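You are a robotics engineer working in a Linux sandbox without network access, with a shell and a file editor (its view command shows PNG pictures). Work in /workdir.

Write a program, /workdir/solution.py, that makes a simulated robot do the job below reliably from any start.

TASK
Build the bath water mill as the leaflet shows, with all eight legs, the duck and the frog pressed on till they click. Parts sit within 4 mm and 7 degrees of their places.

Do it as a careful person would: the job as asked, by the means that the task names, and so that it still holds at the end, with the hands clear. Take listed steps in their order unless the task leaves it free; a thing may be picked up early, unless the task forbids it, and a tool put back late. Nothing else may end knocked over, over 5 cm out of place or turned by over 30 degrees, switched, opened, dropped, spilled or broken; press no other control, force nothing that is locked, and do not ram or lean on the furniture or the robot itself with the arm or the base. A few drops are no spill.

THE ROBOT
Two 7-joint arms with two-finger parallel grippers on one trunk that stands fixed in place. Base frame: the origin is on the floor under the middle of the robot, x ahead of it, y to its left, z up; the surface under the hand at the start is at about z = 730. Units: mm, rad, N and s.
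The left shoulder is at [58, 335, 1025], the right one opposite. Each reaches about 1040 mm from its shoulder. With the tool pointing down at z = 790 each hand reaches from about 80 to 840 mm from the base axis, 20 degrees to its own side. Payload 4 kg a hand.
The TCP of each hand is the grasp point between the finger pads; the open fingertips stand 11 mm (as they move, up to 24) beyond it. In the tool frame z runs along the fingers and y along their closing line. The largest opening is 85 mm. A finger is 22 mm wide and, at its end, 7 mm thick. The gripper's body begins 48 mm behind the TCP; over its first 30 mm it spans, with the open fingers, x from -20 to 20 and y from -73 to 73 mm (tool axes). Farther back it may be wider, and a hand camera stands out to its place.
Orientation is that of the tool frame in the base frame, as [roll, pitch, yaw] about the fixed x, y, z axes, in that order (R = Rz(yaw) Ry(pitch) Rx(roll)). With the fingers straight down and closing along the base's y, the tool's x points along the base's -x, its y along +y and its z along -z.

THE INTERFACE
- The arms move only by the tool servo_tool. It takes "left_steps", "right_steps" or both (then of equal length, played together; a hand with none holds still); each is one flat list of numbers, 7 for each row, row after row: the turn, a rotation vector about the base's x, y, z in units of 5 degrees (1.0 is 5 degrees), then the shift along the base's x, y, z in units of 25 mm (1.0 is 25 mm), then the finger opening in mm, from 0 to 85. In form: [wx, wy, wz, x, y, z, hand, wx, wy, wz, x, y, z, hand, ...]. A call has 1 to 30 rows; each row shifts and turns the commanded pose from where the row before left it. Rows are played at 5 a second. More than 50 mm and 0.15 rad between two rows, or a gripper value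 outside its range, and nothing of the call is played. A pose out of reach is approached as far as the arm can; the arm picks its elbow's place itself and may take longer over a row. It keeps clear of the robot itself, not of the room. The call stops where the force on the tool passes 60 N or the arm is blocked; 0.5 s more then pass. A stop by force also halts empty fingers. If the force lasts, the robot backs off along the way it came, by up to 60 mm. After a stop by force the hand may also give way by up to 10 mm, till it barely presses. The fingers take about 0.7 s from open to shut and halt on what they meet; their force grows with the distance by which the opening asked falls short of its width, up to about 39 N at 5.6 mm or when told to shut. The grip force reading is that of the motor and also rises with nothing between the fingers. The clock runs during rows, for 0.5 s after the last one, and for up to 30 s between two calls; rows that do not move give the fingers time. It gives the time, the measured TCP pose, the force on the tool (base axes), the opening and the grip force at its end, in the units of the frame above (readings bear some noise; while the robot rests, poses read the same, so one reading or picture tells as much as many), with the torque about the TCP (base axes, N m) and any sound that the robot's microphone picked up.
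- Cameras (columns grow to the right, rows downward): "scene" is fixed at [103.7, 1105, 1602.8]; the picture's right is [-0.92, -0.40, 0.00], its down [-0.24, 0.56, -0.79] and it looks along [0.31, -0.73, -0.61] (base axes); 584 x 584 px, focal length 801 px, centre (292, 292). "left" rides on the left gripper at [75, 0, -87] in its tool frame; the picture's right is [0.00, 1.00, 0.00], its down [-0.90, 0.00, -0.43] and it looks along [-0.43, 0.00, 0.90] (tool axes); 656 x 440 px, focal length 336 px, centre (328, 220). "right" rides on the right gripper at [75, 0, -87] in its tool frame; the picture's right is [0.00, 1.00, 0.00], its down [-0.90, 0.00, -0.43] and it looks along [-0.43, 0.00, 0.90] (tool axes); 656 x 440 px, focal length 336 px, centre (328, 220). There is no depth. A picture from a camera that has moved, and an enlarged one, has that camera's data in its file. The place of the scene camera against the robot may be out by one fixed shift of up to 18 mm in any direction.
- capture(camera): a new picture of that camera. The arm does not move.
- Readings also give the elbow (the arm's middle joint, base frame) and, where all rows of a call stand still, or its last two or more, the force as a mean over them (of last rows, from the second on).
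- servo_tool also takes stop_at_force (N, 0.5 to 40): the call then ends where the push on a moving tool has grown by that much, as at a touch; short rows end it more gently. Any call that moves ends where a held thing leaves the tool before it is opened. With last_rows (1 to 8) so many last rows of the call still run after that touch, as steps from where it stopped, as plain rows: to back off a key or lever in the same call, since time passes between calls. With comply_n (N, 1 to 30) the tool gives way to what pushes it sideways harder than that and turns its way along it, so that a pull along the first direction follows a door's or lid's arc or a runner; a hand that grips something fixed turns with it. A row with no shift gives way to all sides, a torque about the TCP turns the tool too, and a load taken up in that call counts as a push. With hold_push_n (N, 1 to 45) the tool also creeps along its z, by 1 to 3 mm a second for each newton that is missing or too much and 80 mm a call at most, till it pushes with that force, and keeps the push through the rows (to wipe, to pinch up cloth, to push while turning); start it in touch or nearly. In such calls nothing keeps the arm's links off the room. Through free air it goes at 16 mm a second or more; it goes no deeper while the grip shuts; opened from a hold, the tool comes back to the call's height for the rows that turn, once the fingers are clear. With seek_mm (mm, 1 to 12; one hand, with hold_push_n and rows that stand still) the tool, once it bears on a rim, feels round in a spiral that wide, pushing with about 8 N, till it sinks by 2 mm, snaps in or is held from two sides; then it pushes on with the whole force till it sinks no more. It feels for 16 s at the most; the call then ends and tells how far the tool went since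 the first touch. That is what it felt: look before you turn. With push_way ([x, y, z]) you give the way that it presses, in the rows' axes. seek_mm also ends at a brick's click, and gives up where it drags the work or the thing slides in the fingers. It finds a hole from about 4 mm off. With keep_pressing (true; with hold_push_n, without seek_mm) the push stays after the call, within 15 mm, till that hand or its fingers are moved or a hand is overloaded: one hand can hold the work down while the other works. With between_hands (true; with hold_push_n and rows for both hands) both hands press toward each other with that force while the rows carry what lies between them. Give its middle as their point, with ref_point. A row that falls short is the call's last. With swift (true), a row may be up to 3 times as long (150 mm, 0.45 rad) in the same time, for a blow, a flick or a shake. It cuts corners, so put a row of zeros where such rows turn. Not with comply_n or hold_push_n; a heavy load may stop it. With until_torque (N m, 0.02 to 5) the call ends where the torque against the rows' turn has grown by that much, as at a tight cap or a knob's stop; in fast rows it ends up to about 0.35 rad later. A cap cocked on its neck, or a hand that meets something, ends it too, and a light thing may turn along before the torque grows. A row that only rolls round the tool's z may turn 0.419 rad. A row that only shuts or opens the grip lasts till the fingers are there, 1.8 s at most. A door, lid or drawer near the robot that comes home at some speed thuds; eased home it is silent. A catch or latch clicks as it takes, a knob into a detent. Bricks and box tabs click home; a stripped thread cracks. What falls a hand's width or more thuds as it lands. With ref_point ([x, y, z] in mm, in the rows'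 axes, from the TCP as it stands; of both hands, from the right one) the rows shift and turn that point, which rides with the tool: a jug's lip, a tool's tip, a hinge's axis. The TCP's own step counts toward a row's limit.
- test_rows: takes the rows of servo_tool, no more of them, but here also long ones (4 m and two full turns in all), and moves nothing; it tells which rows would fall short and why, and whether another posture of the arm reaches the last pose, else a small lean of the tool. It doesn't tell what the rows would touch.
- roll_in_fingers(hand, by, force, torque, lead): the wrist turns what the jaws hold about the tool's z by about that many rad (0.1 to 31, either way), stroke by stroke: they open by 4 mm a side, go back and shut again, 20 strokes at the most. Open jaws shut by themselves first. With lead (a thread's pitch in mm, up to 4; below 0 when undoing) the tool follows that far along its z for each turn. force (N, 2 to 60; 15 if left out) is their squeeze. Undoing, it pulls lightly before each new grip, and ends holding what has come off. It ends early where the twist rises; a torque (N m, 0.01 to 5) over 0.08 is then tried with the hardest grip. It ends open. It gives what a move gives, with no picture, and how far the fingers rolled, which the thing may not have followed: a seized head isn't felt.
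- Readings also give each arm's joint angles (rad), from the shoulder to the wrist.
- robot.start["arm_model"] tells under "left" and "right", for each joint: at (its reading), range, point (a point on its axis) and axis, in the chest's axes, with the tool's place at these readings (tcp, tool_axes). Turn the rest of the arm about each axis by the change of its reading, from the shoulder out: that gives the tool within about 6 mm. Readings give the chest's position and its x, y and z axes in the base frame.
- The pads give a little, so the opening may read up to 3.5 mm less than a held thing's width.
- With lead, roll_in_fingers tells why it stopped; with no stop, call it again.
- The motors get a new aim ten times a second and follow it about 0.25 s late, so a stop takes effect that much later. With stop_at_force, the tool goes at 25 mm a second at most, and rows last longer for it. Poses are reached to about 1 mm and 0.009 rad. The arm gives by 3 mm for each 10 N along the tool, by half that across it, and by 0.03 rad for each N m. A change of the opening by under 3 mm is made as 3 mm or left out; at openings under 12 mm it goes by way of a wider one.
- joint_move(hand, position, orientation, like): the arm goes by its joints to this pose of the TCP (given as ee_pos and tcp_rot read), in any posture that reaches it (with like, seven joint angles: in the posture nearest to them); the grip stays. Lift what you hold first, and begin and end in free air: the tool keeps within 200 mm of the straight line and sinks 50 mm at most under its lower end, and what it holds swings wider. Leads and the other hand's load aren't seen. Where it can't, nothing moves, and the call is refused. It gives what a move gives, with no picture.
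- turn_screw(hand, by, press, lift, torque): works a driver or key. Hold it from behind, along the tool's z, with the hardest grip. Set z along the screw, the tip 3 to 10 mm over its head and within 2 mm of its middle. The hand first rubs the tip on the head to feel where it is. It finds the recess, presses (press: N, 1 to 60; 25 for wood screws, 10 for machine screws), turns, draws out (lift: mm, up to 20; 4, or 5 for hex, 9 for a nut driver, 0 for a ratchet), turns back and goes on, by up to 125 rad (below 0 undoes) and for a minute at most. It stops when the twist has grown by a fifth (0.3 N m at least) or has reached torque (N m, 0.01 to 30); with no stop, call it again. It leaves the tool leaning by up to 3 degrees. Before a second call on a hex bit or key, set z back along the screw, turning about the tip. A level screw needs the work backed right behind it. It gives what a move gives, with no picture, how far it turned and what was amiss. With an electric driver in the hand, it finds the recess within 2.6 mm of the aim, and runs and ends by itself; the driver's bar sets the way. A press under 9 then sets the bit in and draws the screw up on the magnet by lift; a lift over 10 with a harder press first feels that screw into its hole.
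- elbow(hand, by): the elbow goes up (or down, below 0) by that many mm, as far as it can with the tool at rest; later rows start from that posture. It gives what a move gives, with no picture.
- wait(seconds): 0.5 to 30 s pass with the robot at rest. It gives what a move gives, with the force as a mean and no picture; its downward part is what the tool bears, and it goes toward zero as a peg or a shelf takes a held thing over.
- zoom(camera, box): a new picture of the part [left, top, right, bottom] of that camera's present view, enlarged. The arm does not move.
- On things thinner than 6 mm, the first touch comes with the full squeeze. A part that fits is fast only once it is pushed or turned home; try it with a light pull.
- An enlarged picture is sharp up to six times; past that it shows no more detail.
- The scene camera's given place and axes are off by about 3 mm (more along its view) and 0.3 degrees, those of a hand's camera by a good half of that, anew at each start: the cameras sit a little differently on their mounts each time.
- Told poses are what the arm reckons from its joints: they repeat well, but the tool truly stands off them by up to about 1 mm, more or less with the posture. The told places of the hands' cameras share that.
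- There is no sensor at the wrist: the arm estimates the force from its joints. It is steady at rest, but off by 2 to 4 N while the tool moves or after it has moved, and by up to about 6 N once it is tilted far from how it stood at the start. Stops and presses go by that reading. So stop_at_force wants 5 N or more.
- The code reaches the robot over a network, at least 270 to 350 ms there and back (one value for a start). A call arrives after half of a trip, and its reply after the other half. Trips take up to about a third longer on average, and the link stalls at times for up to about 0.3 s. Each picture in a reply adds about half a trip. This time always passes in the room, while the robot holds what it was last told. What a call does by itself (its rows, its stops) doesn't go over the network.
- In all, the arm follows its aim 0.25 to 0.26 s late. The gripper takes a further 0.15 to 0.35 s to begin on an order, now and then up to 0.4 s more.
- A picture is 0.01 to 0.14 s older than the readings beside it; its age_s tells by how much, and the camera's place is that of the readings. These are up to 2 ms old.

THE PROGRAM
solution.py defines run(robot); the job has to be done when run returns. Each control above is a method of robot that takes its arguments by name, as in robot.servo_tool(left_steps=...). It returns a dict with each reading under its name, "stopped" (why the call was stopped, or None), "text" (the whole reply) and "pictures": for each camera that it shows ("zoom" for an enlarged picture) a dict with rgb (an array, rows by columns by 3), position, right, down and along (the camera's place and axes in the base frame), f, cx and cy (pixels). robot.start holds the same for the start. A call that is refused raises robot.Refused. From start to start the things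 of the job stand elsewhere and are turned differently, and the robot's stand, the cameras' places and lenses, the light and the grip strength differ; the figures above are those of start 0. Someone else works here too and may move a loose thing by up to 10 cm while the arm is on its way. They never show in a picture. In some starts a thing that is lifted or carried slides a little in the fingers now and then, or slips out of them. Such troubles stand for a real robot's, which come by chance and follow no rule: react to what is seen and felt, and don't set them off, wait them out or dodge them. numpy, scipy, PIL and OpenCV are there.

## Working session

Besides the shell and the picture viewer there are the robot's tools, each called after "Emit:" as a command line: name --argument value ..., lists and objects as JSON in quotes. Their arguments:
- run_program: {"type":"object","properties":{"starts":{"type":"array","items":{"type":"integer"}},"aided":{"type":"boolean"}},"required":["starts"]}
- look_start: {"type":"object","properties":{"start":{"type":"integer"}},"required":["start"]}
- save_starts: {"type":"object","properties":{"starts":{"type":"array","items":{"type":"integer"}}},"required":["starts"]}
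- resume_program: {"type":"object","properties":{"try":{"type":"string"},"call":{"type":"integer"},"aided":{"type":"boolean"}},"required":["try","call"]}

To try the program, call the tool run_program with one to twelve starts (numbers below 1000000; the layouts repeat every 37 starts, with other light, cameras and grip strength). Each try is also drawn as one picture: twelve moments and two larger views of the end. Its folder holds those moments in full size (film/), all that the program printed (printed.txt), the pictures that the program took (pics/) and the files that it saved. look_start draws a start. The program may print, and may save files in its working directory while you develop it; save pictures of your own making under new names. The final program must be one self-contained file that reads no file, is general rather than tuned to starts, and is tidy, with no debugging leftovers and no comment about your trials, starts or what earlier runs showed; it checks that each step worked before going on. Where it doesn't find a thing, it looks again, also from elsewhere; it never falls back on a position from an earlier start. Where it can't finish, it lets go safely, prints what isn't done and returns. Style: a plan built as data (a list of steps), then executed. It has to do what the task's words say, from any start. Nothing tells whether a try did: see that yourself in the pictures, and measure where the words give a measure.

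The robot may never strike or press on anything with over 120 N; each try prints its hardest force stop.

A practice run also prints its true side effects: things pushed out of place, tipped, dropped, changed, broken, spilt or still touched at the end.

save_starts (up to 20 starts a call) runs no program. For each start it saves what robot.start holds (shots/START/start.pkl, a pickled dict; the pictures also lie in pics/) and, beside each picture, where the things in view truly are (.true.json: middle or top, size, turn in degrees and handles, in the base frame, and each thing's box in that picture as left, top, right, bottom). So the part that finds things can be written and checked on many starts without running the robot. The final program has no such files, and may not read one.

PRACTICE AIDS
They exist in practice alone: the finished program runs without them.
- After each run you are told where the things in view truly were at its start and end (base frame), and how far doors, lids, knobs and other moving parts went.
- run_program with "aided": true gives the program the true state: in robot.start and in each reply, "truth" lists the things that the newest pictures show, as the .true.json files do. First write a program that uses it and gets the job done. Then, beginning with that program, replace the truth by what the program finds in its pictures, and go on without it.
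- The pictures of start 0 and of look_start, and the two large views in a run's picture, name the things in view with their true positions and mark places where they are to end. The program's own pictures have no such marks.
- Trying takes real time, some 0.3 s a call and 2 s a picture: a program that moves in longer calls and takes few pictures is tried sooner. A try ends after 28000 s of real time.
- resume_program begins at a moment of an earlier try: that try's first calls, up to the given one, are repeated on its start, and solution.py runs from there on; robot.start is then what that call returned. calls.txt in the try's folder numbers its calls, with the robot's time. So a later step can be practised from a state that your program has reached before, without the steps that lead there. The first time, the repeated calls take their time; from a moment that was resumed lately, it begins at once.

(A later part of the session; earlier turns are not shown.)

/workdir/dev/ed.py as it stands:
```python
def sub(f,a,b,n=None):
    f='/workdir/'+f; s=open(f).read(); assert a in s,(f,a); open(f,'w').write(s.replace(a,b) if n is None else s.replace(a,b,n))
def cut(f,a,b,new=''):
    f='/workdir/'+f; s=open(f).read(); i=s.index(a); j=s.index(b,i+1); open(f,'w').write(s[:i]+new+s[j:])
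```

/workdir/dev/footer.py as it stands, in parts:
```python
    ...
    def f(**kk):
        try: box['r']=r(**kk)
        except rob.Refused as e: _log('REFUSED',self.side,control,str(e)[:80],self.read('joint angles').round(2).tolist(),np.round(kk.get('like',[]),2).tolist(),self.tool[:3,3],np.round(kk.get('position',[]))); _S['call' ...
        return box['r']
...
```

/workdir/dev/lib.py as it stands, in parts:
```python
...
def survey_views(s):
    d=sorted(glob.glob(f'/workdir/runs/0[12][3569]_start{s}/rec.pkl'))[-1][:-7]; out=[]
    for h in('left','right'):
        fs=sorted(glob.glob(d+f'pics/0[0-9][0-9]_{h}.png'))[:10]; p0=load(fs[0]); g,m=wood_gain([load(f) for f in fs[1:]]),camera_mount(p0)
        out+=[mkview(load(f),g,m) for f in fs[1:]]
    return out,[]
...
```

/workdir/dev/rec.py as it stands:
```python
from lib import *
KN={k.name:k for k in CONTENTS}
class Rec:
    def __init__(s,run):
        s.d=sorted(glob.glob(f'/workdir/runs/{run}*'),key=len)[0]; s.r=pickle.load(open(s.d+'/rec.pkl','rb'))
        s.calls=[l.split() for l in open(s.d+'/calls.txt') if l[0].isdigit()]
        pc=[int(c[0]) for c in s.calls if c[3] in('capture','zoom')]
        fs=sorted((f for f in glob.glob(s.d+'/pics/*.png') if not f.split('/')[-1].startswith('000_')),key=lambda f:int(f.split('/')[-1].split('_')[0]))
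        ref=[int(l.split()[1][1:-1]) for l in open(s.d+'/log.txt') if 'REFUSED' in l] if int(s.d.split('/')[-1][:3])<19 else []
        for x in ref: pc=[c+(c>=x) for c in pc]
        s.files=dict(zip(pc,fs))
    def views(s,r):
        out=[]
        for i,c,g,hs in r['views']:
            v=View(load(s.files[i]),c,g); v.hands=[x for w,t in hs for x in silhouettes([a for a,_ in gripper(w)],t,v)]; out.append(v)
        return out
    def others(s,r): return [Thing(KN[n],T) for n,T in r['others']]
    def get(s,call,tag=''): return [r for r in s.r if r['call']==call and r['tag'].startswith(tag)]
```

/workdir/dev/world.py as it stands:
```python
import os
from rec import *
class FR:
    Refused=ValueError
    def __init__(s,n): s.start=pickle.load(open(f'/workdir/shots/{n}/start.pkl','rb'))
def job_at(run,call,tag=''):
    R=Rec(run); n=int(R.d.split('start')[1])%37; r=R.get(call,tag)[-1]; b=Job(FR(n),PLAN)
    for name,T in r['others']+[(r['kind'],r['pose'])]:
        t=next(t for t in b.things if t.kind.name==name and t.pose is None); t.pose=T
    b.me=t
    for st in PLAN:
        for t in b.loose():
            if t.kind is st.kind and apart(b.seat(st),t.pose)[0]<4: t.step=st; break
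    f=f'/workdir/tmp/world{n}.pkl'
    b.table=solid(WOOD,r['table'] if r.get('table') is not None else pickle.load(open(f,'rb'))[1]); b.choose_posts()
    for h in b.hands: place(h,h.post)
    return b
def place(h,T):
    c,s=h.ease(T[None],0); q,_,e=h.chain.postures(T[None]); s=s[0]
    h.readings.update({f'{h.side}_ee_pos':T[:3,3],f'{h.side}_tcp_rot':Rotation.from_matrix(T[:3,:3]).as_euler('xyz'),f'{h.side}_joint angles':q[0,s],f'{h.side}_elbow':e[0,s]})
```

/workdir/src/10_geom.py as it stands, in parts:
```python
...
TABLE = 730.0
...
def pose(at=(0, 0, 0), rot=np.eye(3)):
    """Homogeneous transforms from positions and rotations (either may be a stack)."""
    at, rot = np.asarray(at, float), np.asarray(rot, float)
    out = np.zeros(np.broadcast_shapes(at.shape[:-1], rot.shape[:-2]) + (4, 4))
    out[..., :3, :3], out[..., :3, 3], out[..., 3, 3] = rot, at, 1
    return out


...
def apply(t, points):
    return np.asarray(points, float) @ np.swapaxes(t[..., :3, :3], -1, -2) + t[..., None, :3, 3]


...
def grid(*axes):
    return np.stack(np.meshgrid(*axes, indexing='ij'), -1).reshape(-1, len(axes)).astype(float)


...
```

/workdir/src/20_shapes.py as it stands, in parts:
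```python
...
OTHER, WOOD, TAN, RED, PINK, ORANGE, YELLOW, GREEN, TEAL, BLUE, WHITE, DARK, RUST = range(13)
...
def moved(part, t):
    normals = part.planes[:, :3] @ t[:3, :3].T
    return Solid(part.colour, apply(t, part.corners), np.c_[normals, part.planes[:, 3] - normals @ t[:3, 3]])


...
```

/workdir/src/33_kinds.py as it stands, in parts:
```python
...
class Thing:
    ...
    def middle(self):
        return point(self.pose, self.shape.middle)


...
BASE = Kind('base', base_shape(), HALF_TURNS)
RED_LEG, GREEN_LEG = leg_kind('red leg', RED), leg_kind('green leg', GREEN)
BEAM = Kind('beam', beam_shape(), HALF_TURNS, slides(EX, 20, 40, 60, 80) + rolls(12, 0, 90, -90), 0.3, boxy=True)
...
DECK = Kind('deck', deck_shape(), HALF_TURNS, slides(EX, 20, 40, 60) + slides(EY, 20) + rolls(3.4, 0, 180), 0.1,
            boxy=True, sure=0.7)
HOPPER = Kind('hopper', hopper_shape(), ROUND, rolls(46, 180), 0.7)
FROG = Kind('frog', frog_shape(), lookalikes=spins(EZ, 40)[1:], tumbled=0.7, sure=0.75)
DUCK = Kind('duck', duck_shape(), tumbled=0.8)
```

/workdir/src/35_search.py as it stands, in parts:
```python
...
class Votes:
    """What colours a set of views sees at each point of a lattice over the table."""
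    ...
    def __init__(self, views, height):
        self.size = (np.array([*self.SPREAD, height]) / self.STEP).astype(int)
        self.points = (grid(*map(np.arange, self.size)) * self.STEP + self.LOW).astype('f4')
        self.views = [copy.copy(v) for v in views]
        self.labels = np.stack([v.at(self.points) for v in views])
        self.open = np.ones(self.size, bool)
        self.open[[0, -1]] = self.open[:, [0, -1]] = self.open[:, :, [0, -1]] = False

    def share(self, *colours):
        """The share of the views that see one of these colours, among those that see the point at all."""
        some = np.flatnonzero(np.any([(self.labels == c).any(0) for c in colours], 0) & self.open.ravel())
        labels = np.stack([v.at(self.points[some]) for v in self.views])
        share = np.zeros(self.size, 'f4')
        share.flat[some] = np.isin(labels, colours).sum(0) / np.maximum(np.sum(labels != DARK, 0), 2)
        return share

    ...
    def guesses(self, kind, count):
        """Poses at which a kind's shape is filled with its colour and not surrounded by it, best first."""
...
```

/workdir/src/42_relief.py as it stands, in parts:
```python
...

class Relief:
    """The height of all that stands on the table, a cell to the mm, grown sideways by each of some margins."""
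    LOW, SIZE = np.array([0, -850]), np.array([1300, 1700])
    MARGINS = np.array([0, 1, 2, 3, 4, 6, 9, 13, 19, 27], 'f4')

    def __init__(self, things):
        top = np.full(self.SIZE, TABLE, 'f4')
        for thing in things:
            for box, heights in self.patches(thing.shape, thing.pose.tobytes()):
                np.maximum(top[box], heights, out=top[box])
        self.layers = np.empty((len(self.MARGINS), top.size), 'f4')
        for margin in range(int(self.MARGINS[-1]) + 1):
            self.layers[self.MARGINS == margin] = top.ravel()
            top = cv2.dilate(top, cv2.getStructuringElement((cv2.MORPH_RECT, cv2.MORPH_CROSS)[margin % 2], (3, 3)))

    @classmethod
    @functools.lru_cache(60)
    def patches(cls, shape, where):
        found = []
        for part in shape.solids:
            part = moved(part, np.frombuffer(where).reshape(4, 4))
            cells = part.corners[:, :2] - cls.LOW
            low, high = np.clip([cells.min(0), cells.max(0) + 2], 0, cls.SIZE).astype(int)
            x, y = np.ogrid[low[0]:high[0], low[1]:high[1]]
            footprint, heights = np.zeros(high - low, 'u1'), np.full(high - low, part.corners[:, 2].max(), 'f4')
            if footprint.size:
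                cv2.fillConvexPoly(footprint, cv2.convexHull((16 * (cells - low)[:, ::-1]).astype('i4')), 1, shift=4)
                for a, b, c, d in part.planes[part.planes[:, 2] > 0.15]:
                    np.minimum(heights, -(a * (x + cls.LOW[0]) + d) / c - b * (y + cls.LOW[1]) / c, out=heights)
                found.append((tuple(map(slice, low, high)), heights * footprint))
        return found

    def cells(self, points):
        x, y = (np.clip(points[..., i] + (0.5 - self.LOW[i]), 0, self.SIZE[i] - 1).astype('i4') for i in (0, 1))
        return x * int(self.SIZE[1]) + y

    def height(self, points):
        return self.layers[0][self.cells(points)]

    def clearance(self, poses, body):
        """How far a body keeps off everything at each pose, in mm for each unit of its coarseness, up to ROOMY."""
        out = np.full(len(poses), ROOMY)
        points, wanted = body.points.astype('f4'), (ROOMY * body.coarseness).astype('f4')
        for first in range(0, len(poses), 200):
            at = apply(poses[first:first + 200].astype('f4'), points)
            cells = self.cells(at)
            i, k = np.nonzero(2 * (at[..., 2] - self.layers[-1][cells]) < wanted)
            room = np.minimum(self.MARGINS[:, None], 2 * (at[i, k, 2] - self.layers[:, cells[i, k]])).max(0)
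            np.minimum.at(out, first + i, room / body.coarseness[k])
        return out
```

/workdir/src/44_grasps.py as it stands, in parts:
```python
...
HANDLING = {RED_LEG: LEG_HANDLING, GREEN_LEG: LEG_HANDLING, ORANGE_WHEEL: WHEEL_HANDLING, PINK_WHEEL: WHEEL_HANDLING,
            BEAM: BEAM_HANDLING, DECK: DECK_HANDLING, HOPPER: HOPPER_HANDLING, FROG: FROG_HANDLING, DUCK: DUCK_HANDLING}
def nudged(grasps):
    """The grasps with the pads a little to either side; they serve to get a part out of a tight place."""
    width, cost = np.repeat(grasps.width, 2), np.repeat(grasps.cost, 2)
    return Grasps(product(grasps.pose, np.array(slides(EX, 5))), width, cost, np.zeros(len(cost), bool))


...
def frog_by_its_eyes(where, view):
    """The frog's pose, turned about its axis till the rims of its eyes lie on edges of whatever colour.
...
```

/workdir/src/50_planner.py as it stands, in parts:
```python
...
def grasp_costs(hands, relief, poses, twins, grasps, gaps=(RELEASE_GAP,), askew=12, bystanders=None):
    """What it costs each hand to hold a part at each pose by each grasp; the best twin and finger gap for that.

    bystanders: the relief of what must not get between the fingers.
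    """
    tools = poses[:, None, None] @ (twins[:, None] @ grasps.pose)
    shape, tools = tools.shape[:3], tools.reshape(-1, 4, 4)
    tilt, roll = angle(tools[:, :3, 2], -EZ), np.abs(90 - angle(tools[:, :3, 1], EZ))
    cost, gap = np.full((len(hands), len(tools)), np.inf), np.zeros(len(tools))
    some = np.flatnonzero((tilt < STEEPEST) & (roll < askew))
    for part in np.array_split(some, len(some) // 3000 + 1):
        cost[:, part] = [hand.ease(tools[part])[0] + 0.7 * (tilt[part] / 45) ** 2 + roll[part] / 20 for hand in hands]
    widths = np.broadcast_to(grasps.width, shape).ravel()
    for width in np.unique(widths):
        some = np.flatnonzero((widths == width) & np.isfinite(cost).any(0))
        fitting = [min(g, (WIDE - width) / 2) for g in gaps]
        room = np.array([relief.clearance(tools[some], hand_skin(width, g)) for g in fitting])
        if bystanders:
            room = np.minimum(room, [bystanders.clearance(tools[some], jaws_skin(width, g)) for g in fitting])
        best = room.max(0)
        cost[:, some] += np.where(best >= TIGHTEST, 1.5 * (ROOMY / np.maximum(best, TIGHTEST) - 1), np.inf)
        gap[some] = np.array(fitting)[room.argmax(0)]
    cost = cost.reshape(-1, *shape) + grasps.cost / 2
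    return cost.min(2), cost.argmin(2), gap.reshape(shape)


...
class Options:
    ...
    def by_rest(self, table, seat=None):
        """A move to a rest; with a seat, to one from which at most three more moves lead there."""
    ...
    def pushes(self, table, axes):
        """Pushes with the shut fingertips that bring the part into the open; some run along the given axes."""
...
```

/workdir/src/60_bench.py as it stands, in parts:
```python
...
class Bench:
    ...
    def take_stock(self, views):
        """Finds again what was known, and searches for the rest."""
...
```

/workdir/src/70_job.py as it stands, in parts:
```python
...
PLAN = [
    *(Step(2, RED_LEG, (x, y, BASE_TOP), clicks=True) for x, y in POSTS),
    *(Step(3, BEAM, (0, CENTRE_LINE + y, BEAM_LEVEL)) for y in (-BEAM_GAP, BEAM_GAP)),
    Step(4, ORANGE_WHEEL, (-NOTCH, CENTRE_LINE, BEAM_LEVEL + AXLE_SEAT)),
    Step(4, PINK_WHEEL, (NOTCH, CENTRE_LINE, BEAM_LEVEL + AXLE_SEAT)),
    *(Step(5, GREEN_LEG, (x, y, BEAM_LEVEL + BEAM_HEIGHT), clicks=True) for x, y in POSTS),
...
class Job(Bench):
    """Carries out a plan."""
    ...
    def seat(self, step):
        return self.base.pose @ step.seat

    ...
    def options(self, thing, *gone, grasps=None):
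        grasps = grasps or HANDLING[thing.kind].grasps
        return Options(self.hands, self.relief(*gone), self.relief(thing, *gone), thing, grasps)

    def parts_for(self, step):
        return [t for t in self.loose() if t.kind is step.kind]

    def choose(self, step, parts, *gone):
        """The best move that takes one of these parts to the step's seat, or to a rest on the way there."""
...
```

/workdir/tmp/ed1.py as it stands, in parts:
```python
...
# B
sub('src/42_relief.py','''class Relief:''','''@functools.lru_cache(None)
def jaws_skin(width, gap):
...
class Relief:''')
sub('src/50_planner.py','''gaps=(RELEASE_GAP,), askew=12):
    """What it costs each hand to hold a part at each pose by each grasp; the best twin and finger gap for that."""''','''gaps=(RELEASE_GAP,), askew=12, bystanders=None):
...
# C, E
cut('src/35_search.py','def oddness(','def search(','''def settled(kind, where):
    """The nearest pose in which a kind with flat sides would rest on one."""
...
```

```bash
cd /workdir/dev && sed -n '150,200p' ../src/60_bench.py; cat > ../tmp/mem.py <<'E'
import sys; sys.path.insert(0,'/workdir/dev')
from world import *
import tracemalloc,resource
rss=lambda:resource.getrusage(0).ru_maxrss//1024
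print('import',rss())
def stage(name,f):
    tracemalloc.start(); t=time.process_time(); r=f(); c,p=tracemalloc.get_traced_memory(); tracemalloc.stop()
    print(f'{name:14s} peak {p>>20} MB kept {c>>20} cpu {time.process_time()-t:.1f} rss {rss()}',end=' '); 
    if isinstance(r,Move): print(round(r.cost,3),r.hand.side,r.thing.middle,r.grasp[:3,3],r.rest is not None and r.rest[:3,3])
    else: print(r if isinstance(r,(bool,float,np.bool_,np.floating)) else '')
    return r
for run in sys.argv[1:]:
    R=Rec(run); r=[r for r in R.r if r['tag']=='confirm'][0]; b=job_at(run,r['call'],r['tag'])
    stage('reach',b.frog_out_of_reach)
    for k in(RED_LEG,BEAM,HOPPER,FROG,DUCK,DECK):
        st=next(s for s in PLAN if s.kind is k); P=b.parts_for(st)
        stage('choose '+k.name,lambda:b.choose(st,P))
        stage('rest',lambda:b.options(P[0]).by_rest(b.table,b.seat(st)))
    stage('aside',lambda:b.options(P[0],grasps=nudged(HANDLING[k].grasps)).by_rest(b.table))
    P=b.parts_for(PLAN[0]); stage('asideleg',lambda:b.options(P[0],grasps=nudged(HANDLING[RED_LEG].grasps)).by_rest(b.table))
    stage('push',lambda:float(min([p.cost for p in b.options(P[0]).pushes(b.table,np.eye(3))]+[99])))
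    V=stage('views',lambda:survey_views(12)[0])
    for t in b.things: t.pose=None
    b.table=None
    stage('stock',lambda:b.take_stock(V))
E
OMP_NUM_THREADS=1 python ../tmp/mem.py 044_start315 | tee ../tmp/mem0.txt
```

```text
                goal = pose((x + dx, (y + dy) * hand.sign, HIGH), DOWN)
                if self.surveys and not pictures:
                    self.travel(hand, goal)
                hand.glide(goal, 45)
                pictures.append(hand.picture())
            if self.surveys:
                self.park(hand)
            else:
                hand.gain = wood_gain(pictures)
                hand.glide(pose((450, 450 * hand.sign, HIGH + 20), DOWN), 45)
            views += map(hand.view_of, pictures)
        self.surveys += 1
        return views

    def take_stock(self, views):
        """Finds again what was known, and searches for the rest."""
        votes = Votes(views, 92 + max([t.middle[2] - TABLE for t in self.built()[1:]], default=0))
        self.table = self.table or votes.table()
        votes.keep_over(self.table)
        held = [hand.held for hand in self.hands]
        for thing in self.things:
            if thing.step is None and thing not in held:
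                self.locate(thing, views, votes)
            if thing.pose is not None:
                votes.strike_out(thing)
        for thing in self.loose():
            if thing not in held:
                thing.pose = refine(thing.kind, thing.pose, views, self.known(thing), COARSE[2:]).pose

    def locate(self, thing, views, votes):
        """Looks for a thing where it was last seen, and else all over the table."""
        kind, found = thing.kind, None
        others = self.known(thing) if thing is not self.base else self.known(*self.built())
        if thing.pose is not None:
            found = refine(kind, thing.pose, views, self.known(thing))
            if found.count < 30 or (kind not in HANDLING and thing is not self.base):
                return
        if found is None or found.share < 0.7 * kind.sure:
            again = search(kind, votes, views, others)
            if found is None or found.share < kind.sure / 2 or (again and again.share > found.share):
                found = again
        if thing is not self.base:
            thing.pose = found and found.pose
        elif found and len(self.built()) > 1:
            self.put_mill(nearest_twin(BASE, found.pose, thing.pose))
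        elif found:
            thing.pose = front_forward(found.pose, views)

    def survey(self):
        """Looks over the whole table, again from elsewhere while something is missing."""
        for _ in range(3):
import 86
reach          peak 130 MB kept 0 cpu 0.2 rss 241 False
choose red leg peak 711 MB kept 1 cpu 2.5 rss 820 1.415 left [530.   283.61 745.03] [ 0.36 10.19 36.57] False
rest           peak 280 MB kept 0 cpu 3.0 rss 820 6.164 left [459.84 560.76 743.9 ] [ 10.57 -10.21  59.7 ] [ 450. -450.  730.]
choose beam    peak 373 MB kept 1 cpu 0.9 rss 820 0.044 left [674.11 419.68 754.23] [ 0.    0.   28.91] False
rest           peak 217 MB kept 0 cpu 3.0 rss 820 3.479 left [609.1  419.43 754.14] [ 0.    0.   28.91] [750. 220. 730.]
choose hopper  peak 373 MB kept 1 cpu 1.0 rss 820 0.013 left [449.24 -41.51 762.17] [ 0.    0.   53.65] False
rest           peak 227 MB kept 0 cpu 1.0 rss 820 3.087 right [449.24 -41.51 762.17] [ 0.    0.   53.65] [ 620. -440.  730.]
choose frog    peak 195 MB kept 0 cpu 0.2 rss 820 0.096 right [ 637.98 -314.57  754.42] [ 0.    0.   37.78] False
rest           peak 219 MB kept 0 cpu 2.1 rss 820 3.096 right [ 637.98 -314.57  754.42] [ 0.    0.   37.78] [ 570. -340.  730.]
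choose duck    peak 225 MB kept 3 cpu 2.4 rss 820 5.441 right [ 465.02 -269.11  754.91] [ 0.   13.39 28.73] [ 740.15 -380.09  730.  ]
rest           peak 222 MB kept 0 cpu 1.9 rss 820 5.441 right [ 465.02 -269.11  754.91] [ 0.   13.39 28.73] [ 740.15 -380.09  730.  ]
choose deck    peak 202 MB kept 0 cpu 0.4 rss 820 0.454 right [ 705.07 -160.65  766.71] [-1.33 -3.86 36.19] False
rest           peak 205 MB kept 0 cpu 1.1 rss 820 3.216 right [ 705.07 -160.65  766.71] [ 0.    0.   34.62] [ 620. -440.  730.]
aside          peak 208 MB kept 0 cpu 2.0 rss 820 3.084 right [ 705.07 -160.65  766.71] [ 0.95 -4.91 34.62] [ 620. -440.  730.]
asideleg       peak 359 MB kept 0 cpu 5.7 rss 820 5.219 left [459.84 560.76 743.9 ] [ 15.37 -14.85   3.55] [776.54 204.67 740.5 ]
push           peak 196 MB kept 0 cpu 1.9 rss 820 2.973376892874568
views          peak 62 MB kept 54 cpu 0.7 rss 820 
stock          peak 131 MB kept 2 cpu 68.9 rss 820 
```

```bash
cd /workdir/dev && python - <<'E'
from ed import *
cut('src/42_relief.py','class Relief:','    def clearance(self','''class Relief:
    """The height of all that stands on the table, a cell to the mm, grown sideways by each of some margins."""
    MARGINS = np.array([0, 1, 2, 3, 4, 6, 9, 13, 19, 27], 'f4')
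    BOUNDS, HEIGHT_STEP = np.array([[0, -850], [1300, 850]]), np.float32(1 / 32)

    def __init__(self, things):
        patches = [patch for thing in things for patch in self.patches(thing.shape, thing.pose.tobytes())]
        corners = np.array([(low, low + heights.shape) for low, heights in patches] or [np.zeros((2, 2), int)])
        self.low = corners.min((0, 1)) - 30
        self.size = corners.max((0, 1)) + 30 - self.low
        top = np.full(self.size, TABLE / self.HEIGHT_STEP, 'u2')
        for (_, heights), cells in zip(patches, corners - self.low):
            box = tuple(map(slice, *cells))
            np.maximum(top[box], heights, out=top[box])
        self.layers = np.empty((len(self.MARGINS), top.size), 'u2')
        for margin in range(int(self.MARGINS[-1]) + 1):
            self.layers[self.MARGINS == margin] = top.ravel()
            top = cv2.dilate(top, cv2.getStructuringElement((cv2.MORPH_RECT, cv2.MORPH_CROSS)[margin % 2], (3, 3)))

    @classmethod
    @functools.lru_cache(60)
    def patches(cls, shape, where):
        """For each of a shape's solids, the corner of the cells under it and the height of its top over them."""
        found = []
        for part in shape.solids:
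            part = moved(part, np.frombuffer(where).reshape(4, 4))
            cells = part.corners[:, :2]
            low, high = np.clip(np.floor([cells.min(0), cells.max(0) + 2]), *cls.BOUNDS).astype(int)
            x, y = np.ogrid[low[0]:high[0], low[1]:high[1]]
            footprint, heights = np.zeros(high - low, 'u1'), np.full(high - low, part.corners[:, 2].max(), 'f4')
            if footprint.size:
                cv2.fillConvexPoly(footprint, cv2.convexHull((16 * (cells - low)[:, ::-1]).astype('i4')), 1, shift=4)
                for a, b, c, d in part.planes[part.planes[:, 2] > 0.15]:
                    np.minimum(heights, -(a * x + b * y + d) / c, out=heights)
                found.append((low, np.clip(heights * footprint / cls.HEIGHT_STEP + 0.5, 0, 65535).astype('u2')))
        return found

    def cells(self, points):
        x, y = (np.clip(points[..., i] + float(0.5 - self.low[i]), 0, int(self.size[i]) - 1).astype('i4')
                for i in (0, 1))
        return x * int(self.size[1]) + y

    def height(self, points):
        return self.layers[0][self.cells(points)] * self.HEIGHT_STEP

''')
sub('src/42_relief.py','''            i, k = np.nonzero(2 * (at[..., 2] - self.layers[-1][cells]) < wanted)
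            room = np.minimum(self.MARGINS[:, None], 2 * (at[i, k, 2] - self.layers[:, cells[i, k]])).max(0)
''','''            i, k = np.nonzero(2 * (at[..., 2] - self.layers[-1][cells] * self.HEIGHT_STEP) < wanted)
            above = at[i, k, 2] - self.layers[:, cells[i, k]] * self.HEIGHT_STEP
            room = np.minimum(self.MARGINS[:, None], 2 * above).max(0)
''')
sub('src/42_relief.py','''        for first in range(0, len(poses), 200):
            at = apply(poses[first:first + 200].astype('f4'), points)''','''        for first in range(0, len(poses), 100):
            at = apply(poses[first:first + 100].astype('f4'), points)''')
E
OMP_NUM_THREADS=1 python ../tmp/mem.py 044_start315 | tee ../tmp/mem1.txt
```

```text
import 86
reach          peak 50 MB kept 0 cpu 0.1 rss 157 False
choose red leg peak 164 MB kept 1 cpu 1.4 rss 269 1.415 left [530.   283.61 745.03] [ 0.36 10.19 36.57] False
rest           peak 132 MB kept 0 cpu 2.6 rss 269 6.186 left [459.84 560.76 743.9 ] [ 10.57 -10.21  59.7 ] [ 450. -450.  730.]
choose beam    peak 93 MB kept 1 cpu 0.5 rss 269 0.044 left [674.11 419.68 754.23] [ 0.    0.   28.91] False
rest           peak 73 MB kept 0 cpu 2.5 rss 269 3.477 left [609.1  419.43 754.14] [ 0.    0.   28.91] [750. 220. 730.]
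choose hopper  peak 92 MB kept 1 cpu 0.6 rss 269 0.013 left [449.24 -41.51 762.17] [ 0.    0.   53.65] False
rest           peak 85 MB kept 0 cpu 0.9 rss 269 3.087 right [449.24 -41.51 762.17] [ 0.    0.   53.65] [ 620. -440.  730.]
choose frog    peak 52 MB kept 0 cpu 0.2 rss 269 0.096 right [ 637.98 -314.57  754.42] [ 0.    0.   37.78] False
rest           peak 73 MB kept 0 cpu 1.8 rss 269 3.096 right [ 637.98 -314.57  754.42] [ 0.    0.   37.78] [ 570. -340.  730.]
choose duck    peak 83 MB kept 3 cpu 1.9 rss 269 5.426 right [ 465.02 -269.11  754.91] [ 0.   13.39 28.73] [ 740.15 -380.09  730.  ]
rest           peak 79 MB kept 0 cpu 1.6 rss 269 5.426 right [ 465.02 -269.11  754.91] [ 0.   13.39 28.73] [ 740.15 -380.09  730.  ]
choose deck    peak 57 MB kept 0 cpu 0.2 rss 269 0.454 right [ 705.07 -160.65  766.71] [-1.33 -3.86 36.19] False
rest           peak 61 MB kept 0 cpu 0.8 rss 269 3.216 right [ 705.07 -160.65  766.71] [ 0.    0.   34.62] [ 620. -440.  730.]
aside          peak 63 MB kept 0 cpu 1.5 rss 269 3.084 right [ 705.07 -160.65  766.71] [ 0.95 -4.91 34.62] [ 620. -440.  730.]
asideleg       peak 210 MB kept 0 cpu 4.7 rss 325 5.219 left [459.84 560.76 743.9 ] [ 15.37 -14.85   3.55] [776.54 204.67 740.5 ]
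push           peak 56 MB kept 0 cpu 1.6 rss 325 2.967558418223739
views          peak 62 MB kept 54 cpu 0.6 rss 325 
stock          peak 131 MB kept 2 cpu 65.8 rss 325 
```

```bash
cd /workdir/dev && python - <<'E'
from ed import *
sub('src/35_search.py','''        self.points = (grid(*map(np.arange, self.size)) * self.STEP + self.LOW).astype('f4')
        self.views = [copy.copy(v) for v in views]
        self.labels = np.stack([v.at(self.points) for v in views])
''','''        self.points = np.indices(self.size, 'f4').reshape(3, -1).T * self.STEP + self.LOW.astype('f4')
        self.views = [copy.copy(v) for v in views]
        self.labels = self.seen_at(self.points)
''')
sub('src/35_search.py','''    def share(self, *colours):''','''    def seen_at(self, points):
        labels = np.empty((len(self.views), len(points)), 'u1')
        for first in range(0, len(points), 50000):
            labels[:, first:first + 50000] = [v.at(points[first:first + 50000]) for v in self.views]
        return labels

    def share(self, *colours):''')
sub('src/35_search.py','''        some = np.flatnonzero(np.any([(self.labels == c).any(0) for c in colours], 0) & self.open.ravel())
        labels = np.stack([v.at(self.points[some]) for v in self.views])
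        share = np.zeros(self.size, 'f4')
        share.flat[some] = np.isin(labels, colours).sum(0) / np.maximum(np.sum(labels != DARK, 0), 2)
''','''        some = np.flatnonzero(functools.reduce(np.logical_or, (row == colour for row in self.labels), False)
                              & self.open.ravel())
        labels, share = self.seen_at(self.points[some]), np.zeros(self.size, 'f4')
        share.flat[some] = np.sum(labels == colour, 0) / np.maximum(np.sum(labels != DARK, 0), 2)
''')
sub('src/35_search.py','''    def share(self, *colours):
        """The share of the views that see one of these colours, among those that see the point at all."""''','''    def share(self, colour):
        """The share of the views that see a colour, among those that see the point at all."""''')
sub('src/50_planner.py','len(some) // 3000 + 1','len(some) // 1000 + 1')
E
grep -n "\.share(" ../src/*.py
cat > ../tmp/mem2.py <<'E'
import sys; sys.path.insert(0,'/workdir/dev')
from world import *
import resource
rss=lambda:resource.getrusage(0).ru_maxrss//1024
V=survey_views(12)[0]; b=Job(FR(12),PLAN); print(rss()); t=time.process_time()
b.take_stock(V); print(rss(),time.process_time()-t); print([t.middle.round().astype(int).tolist() for t in b.things])
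v=Votes(V,280); v.guesses(RED_LEG,6); v.guesses(BASE,6); print(rss())
E
OMP_NUM_THREADS=1 python ../tmp/mem2.py; grep -h STOCK ../runs/042_start12/log.txt | head -1; cd ..; grep -E "^Step|^Stopped|The mill|DOUBT|BOOKED" runs/044_start313/log.txt | cut -c1-150; for s in 313 314 315 317 318 321 324 326 327 329; do echo $s $(grep -c "heard: snap" runs/044_start$s/log.txt) $(grep -h "DONE frog\|DONE duck" runs/044_start$s/log.txt | sed 's/.*DONE//; s/todo.*//'); done
```

```text
../src/35_search.py:82:        support = self.share(kind.shape.colour) ** 2
../src/35_search.py:84:            support = ndimage.uniform_filter(self.share(kind.shape.colour) - self.share(WOOD), (3, 3, 1))
165
304 24.842253353
[[995, -6, 861], [513, -67, 745], [585, 220, 738], [597, -361, 743], [708, -361, 765], [601, -278, 774], [601, -385, 774], [610, 220, 756], [683, 153, 755], [477, -360, 766], [441, -240, 764], [460, -442, 754], [460, 138, 748], [462, 192, 749], [515, 185, 749], [514, 293, 748], [406, 417, 740], [542, 231, 749], [398, 292, 740], [540, 135, 768], [603, -514, 754]]
461
[46 c28] STOCK lea:[994, 27, 861] bas:[513, -67, 745] leg:[586, 219, 737] whe:[597, -361, 743] dec:[709, -361, 765] ora:[601, -278, 774] pin:[601, -385, 774] bea:[610, 219, 756] bea:[683, 153, 755] hop:[441, -241, 763] hop:[477, -360, 765] duc:[459, -442, 754] red:[462, 192, 749] red:[460, 138, 749] red:[515, 185, 749] red:[515, 293, 748] gre:[542, 231, 748] gre:[406, 417, 739] gre:[398, 291, 740] gre:[541, 135, 768] fro:[603, -514, 753]
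Step 2: the red leg slipped out.
Step 4: the pink wheel slipped out.
Step 5: the green leg slipped out.
Step 5: the green leg slipped out.
Step 5: the green leg is not held fit for its seat.
Step 8: the fingers missed the duck.
Step 8: the duck is not where it was.
Step 8: the duck is not where it was.
The mill is built.
313 10 frog local [-50.9 -53.5 15.6] err [1.9 4.6] duck local [ 0.3 20.4 165.2] err [1.5 0.5]
314 10 frog local [-50.6 -52.2 16.5] err [0.7 1.8] duck local [ 0.1 19.8 165.3] err [1.5 0.3]
315 10 frog local [-49.6 -52.4 16.4] err [0.6 3.4] duck local [ -0. 20.1 165.2] err [1.4 0.5]
317 10 frog local [-50.3 -52.4 17.1] err [0.8 3.1] duck local [ -0.2 19.9 164.8] err [1. 0.4]
318 10 frog local [-49.8 -52.6 15.7] err [1. 1.4] duck local [ -0.4 19.5 165. ] err [1.4 1.5]
321 10 frog local [-50.1 -52.5 16.1] err [0.6 1.8] duck local [ -0.5 19.9 165.4] err [1.6 0.7]
324 10 frog local [-50.2 -53. 15.4] err [1.5 3.9] duck local [ 0.4 19.1 166.2] err [2.6 1. ]
326 10 frog local [-49.5 -52.8 15.7] err [1.2 3.3] duck local [ 0.7 19.9 165.3] err [1.7 0.7]
327 10 frog local [-50.1 -51.7 16.3] err [0.4 0.7] duck local [ -0.5 19.9 165.5] err [1.8 1.7]
329 10 frog local [-49.3 -51.9 15.5] err [1.2 3.1] duck local [ 0.2 21.1 165.3] err [1.9 1.3]
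```

```bash
cd /workdir/dev && python - <<'E'
from ed import *
sub('src/35_search.py','''        some = np.flatnonzero(functools.reduce(np.logical_or, (row == colour for row in self.labels), False)
                              & self.open.ravel())
''','''        some = np.flatnonzero((self.labels == colour).any(0) & self.open.ravel())
''')
E
cat > ../tmp/fh.py <<'E'
import sys; sys.path.insert(0,'/workdir/dev')
from rec import *
yaw=lambda D:np.degrees(np.arctan2(D[1,0]-D[0,1],D[0,0]+D[1,1]))
for run in sorted(glob.glob(f'/workdir/runs/{sys.argv[1]}_start*/rec.pkl')):
    R=Rec(run.split('/')[-2]); r=[r for r in R.r if r['tag']=='check' and r['kind']=='frog']
    if not r: continue
    r=r[-1]; T=frog_by_its_eyes(r['start'],R.views(r)[0])
    print(run.split('/')[-2],'outline',round(yaw(r['start'][:3,:3].T@r['pose'][:3,:3]),1),'eyes',round(yaw(r['start'][:3,:3].T@T[:3,:3]),1))
E
python ../tmp/fh.py 044; cd ..; grep -nE "^Step|MOVE|DONE|DOUBT|BOOKED|!" runs/044_start327/log.txt | cut -c1-190 | sed -n '1,75p'
```

```text
044_start313 outline 1.2 eyes 1.3
044_start314 outline 0.6 eyes -0.4
044_start315 outline -1.0 eyes -2.3
044_start317 outline -0.7 eyes 0.6
044_start318 outline 1.0 eyes 0.8
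044_start321 outline -0.2 eyes 1.3
044_start324 outline -0.1 eyes -2.0
044_start326 outline -1.0 eyes -2.5
044_start327 outline 0.0 eyes -2.3
044_start329 outline 0.2 eyes -1.1
5:[99 c37] MOVE red leg: left red leg at [478.4 304.  746.1] z0.0 cost 3.2 w21 gap 7.0 tilt 24 lean 65 rest None
14:[152 c66]    ! left servo_tool None heard: snap [572.5 182.9 791.8] [-4.9  6.8 20.8]
19:[163 c76] DONE red leg local [ 89.9 -16.2  15. ] err [5.3 7.3] todo 16 cpu 44 real 276
21:[175 c82] MOVE red leg: left red leg at [475.4 370.5 747. ] z0.0 cost 3.6 w21 gap 10.0 tilt 25 lean 65 rest None
37:[236 c118]    ! left servo_tool stopped in row 10 (left hand): the force on the tool changed by as muc  [492.4 -23.1 810.6] [1.7 1.9 3.6]
39:[243 c120]    ! left servo_tool stopped in row 9 (left hand): it sank and bears again, or is held from the left tool went since the first touch: [1.0, 4.5, -9.6] [493.1 -18.8 801. ] [-0.1
41:[246 c121]    ! left servo_tool None heard: snap [492.9 -18.6 799.3] [-3.   5.5 21.7]
46:[265 c131] DONE red leg local [-93.1 -16.2  14.4] err [2.8 0.8] todo 15 cpu 59 real 452
48:[281 c139] MOVE red leg: left red leg at [414.4 273.  738.4] z-0.0 cost 3.0 w21 gap 10.0 tilt 35 lean 55 rest None
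58:[327 c166]    ! left servo_tool stopped in row 10 (left hand): the force on the tool changed by as muc  [511.7 202.5 798.8] [-0.7  1.8  1.5]
60:[335 c168]    ! left servo_tool stopped in row 9 (left hand): it sank and bears again, or is held from the left tool went since the first touch: [-0.2, 4.9, -9.8] [511.6 207.6 789. ] [-0.
62:[338 c169]    ! left servo_tool None heard: snap [511.6 207.3 787.4] [-3.2  3.6 21.4]
67:[349 c179] DONE red leg local [97.3 56.3 14.2] err [3.3 0.5] todo 14 cpu 65 real 499
69:[360 c186] MOVE red leg: left red leg at [496.8 442.1 744.3] z0.0 cost 3.5 w21 gap 10.0 tilt 25 lean 65 rest None
77:[413 c208]    ! left servo_tool stopped in row 10 (left hand): the force on the tool changed by as muc  [429.  -13.  778.9] [1.2 0.7 4.3]
79:[420 c210]    ! left servo_tool stopped in row 9 (left hand): it sank and bears again, or is held from the left tool went since the first touch: [-3.6, -0.1, -10.6] [424.9 -13.2 768. ] [0
88:[439 c222]    ! left servo_tool stopped in row 10 (left hand): the force on the tool changed by as muc  [429.3 -10.5 778.5] [1.3 2.2 2.3]
90:[447 c224]    ! left servo_tool stopped in row 9 (left hand): it sank and bears again, or is held from the left tool went since the first touch: [-4.1, 0.3, -10.4] [425.  -10.4 767.9] [1.
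99:[466 c236]    ! left servo_tool stopped in row 11 (left hand): the force on the tool changed by as muc  [430.8  -8.7 778.4] [1.9 2.1 3.5]
101:[474 c238]    ! left servo_tool stopped in row 9 (left hand): it sank and bears again, or is held from the left tool went since the first touch: [-2.7, -1.1, -10.7] [428.1  -9.8 767.8] [
106:Step 2: the red leg does not go onto its seat.
111:[530 c266] MOVE red leg: left red leg at [691.1   0.9 736.3] z0.0 cost 2.8 w21 gap 7.0 tilt 25 lean 65 rest None
121:[583 c295]    ! left servo_tool None heard: snap [431.    7.6 783.3] [-4.7  3.3 21.6]
126:[595 c305] DONE red leg local [-95.5  56.1  13.9] err [2.6 0.2] todo 13 cpu 75 real 639
132:[608 c313] MOVE beam: left beam at [610.8 370.5 752.2] z1.0 cost 0.8 w18 gap 10.0 tilt 0 lean 0 rest None
148:[656 c347]    ! left servo_tool stopped in row 13 (left hand): the force on the tool changed by as muc  [541.7  67.3 835. ] [0.2 0.6 0.6]
153:[669 c358] DONE beam local [ -0.5 -15.8  66.5] err [0.6 0.3] todo 12 cpu 83 real 689
156:[679 c364] MOVE beam: left beam at [676.1 371.1 753.9] z1.0 cost 0.0 w18 gap 10.0 tilt 0 lean 0 rest None
176:[735 c406] DONE beam local [-0.1 55.3 66.3] err [0.7 0.7] todo 11 cpu 91 real 731
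178:[754 c416] MOVE orange wheel: right orange wheel at [ 582.  -132.   774.1] z-0.6 cost 0.0 w36 gap 10.0 tilt 0 lean 128 rest None
190:[807 c449] DONE orange wheel local [-42.5  20.3  81. ] err [1.3 0.7] todo 10 cpu 94 real 767
192:[816 c455] MOVE pink wheel: right pink wheel at [ 577.4 -239.4  774.1] z1.0 cost 0.1 w36 gap 10.0 tilt 0 lean 14 rest None
204:[865 c484] DONE pink wheel local [42.9 19.8 82.3] err [0.4 0.2] todo 9 cpu 97 real 797
206:[888 c494] MOVE green leg: left green leg at [564.9 380.8 745.1] z0.0 cost 2.7 w21 gap 7.0 tilt 35 lean 55 rest None
220:[948 c524]    ! left servo_tool stopped in row 8 (left hand): the force on the tool changed by as much  [580.7 183.8 879.3] [-0.3  0.4  1.3]
222:[956 c526]    ! left servo_tool stopped in row 9 (left hand): it sank and bears again, or is held from the left tool went since the first touch: [-1.2, 4.6, -9.9] [580.  188.6 869.1] [-1
224:[959 c527]    ! left servo_tool None heard: snap [580.4 188.8 867.8] [-3.5  4.7 22.3]
231:[970 c537] DONE green leg local [ 95.1 -16.   89.6] err [0.2 0.2] todo 10 cpu 103 real 857
234:Step 4: the orange wheel is not where it was.
239:Step 4: the orange wheel is not where it was.
245:[1540 c737] MOVE orange wheel: left orange wheel at [499.5  54.1 806.8] z0.4 cost 0.0 w36 gap 10.0 tilt 0 lean 69 rest None
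261:[1596 c776] DONE orange wheel local [-41.   21.1  80.9] err [2.4 1.3] todo 9 cpu 175 real 1181
263:[1604 c782] BOOKED pink wheel
266:[1622 c789] MOVE green leg: left green leg at [540.3 255.7 744.3] z0.0 cost 5.3 w21 gap 7.0 tilt 34 lean 55 rest None
275:Step 5: no free way for the left hand.
278:[1646 c805] MOVE green leg: left green leg at [540.  309.5 744.3] z0.0 cost 3.8 w21 gap 7.0 tilt 33 lean 55 rest None
288:[1698 c831]    ! left servo_tool None heard: snap [500.  -14.6 853.7] [-2.8  2.9 21.8]
295:[1710 c841] DONE green leg local [-95.1 -15.5  89.9] err [0.6 1.2] todo 7 cpu 188 real 1250
297:[1726 c848] MOVE green leg: left green leg at [540.4 255.9 744.8] z0.0 cost 7.0 w61 gap 10.0 tilt 1 lean 90 rest ([580.0, 431.0, 748.0], 0.0)
304:[1780 c877] MOVE green leg: left green leg at [581.  400.1 744.2] z0.0 cost 2.5 w21 gap 7.0 tilt 24 lean 65 rest None
312:[1820 c899]    ! left servo_tool stopped in row 6 (left hand): the force on the tool changed by as much  [512.5 218.  870.4] [-1.7  1.   1.6]
314:[1830 c901]    ! left servo_tool stopped in row 9 (left hand): it sank and bears again, or is held from the left tool went since the first touch: [-1.4, -5.6, -9.8] [511.  212.6 860.5] [
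316:[1832 c902]    ! left servo_tool None heard: snap [511.2 212.8 859.1] [-2.2  3.4 22. ]
323:[1843 c911] DONE green leg local [92.  54.9 90.4] err [3.3 0.8] todo 7 cpu 200 real 1339
325:[1856 c919] BOOKED orange wheel
327:[1866 c925] MOVE green leg: left green leg at [595.2 573.2 736.9] z0.0 cost 2.9 w21 gap 10.0 tilt 25 lean 65 rest None
337:[1925 c951]    ! left servo_tool None heard: snap [431.2   7.4 856.6] [-2.4  4.  21.7]
344:[1936 c961] DONE green leg local [-94.8  55.7  87.3] err [2.2 0.5] todo 6 cpu 205 real 1389
346:Step 4: the pink wheel is not where it was.
349:[2067 c1014] BOOKED pink wheel
351:[2086 c1024] MOVE deck: right deck at [ 683.8 -218.6  764.1] z1.0 cost 0.1 w24 gap 10.0 tilt 0 lean 0 rest None
371:[2151 c1070] DONE deck local [  0.1  20.  140.3] err [1.  0.3] todo 4 cpu 224 real 1490
373:[2164 c1078] MOVE hopper: right hopper at [ 483.1 -234.5  763.4] z1.0 cost 0.2 w54 gap 10.0 tilt 14 lean 15 rest None
385:[2220 c1106] DONE hopper local [ 58.   20.1 130.1] err [1.  0.3] todo 3 cpu 227 real 1521
387:[2235 c1114] MOVE hopper: right hopper at [ 493.8 -125.2  755.3] z0.4 cost 0.9 w54 gap 10.0 tilt 19 lean 45 rest None
399:[2288 c1144] DONE hopper local [-58.7  19.6 129.4] err [1.9 0.8] todo 2 cpu 231 real 1558
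401:[2300 c1151] MOVE frog: right frog at [ 559.  -323.8  757.9] z1.0 cost 1.2 w34 gap 10.0 tilt 31 lean 30 rest None
410:[2357 c1177]    ! right servo_tool None heard: snap [571.   19.4 781.5] [-7.3 -4.6 22.6]
417:[2368 c1187] DONE frog local [-50.1 -51.7  16.3] err [0.4 0.7] todo 1 cpu 236 real 1604
419:[2384 c1194] MOVE duck: right duck at [ 493.5 -309.9  753.4] z0.1 cost 8.1 w44 gap 10.0 tilt 35 lean 50 rest ([650.0, -130.0, 738.0], 1.0)
426:[2455 c1224] MOVE duck: right duck at [ 649.4 -131.1  763.5] z1.0 cost 2.6 w32 gap 10.0 tilt 0 lean 0 rest None
436:[2500 c1248]    ! right servo_tool None heard: snap [512.2  95.6 936.6] [-1.5 -1.1 21.6]
443:[2513 c1259] DONE duck local [ -0.5  19.9 165.5] err [1.8 1.7] todo 0 cpu 246 real 1676
```

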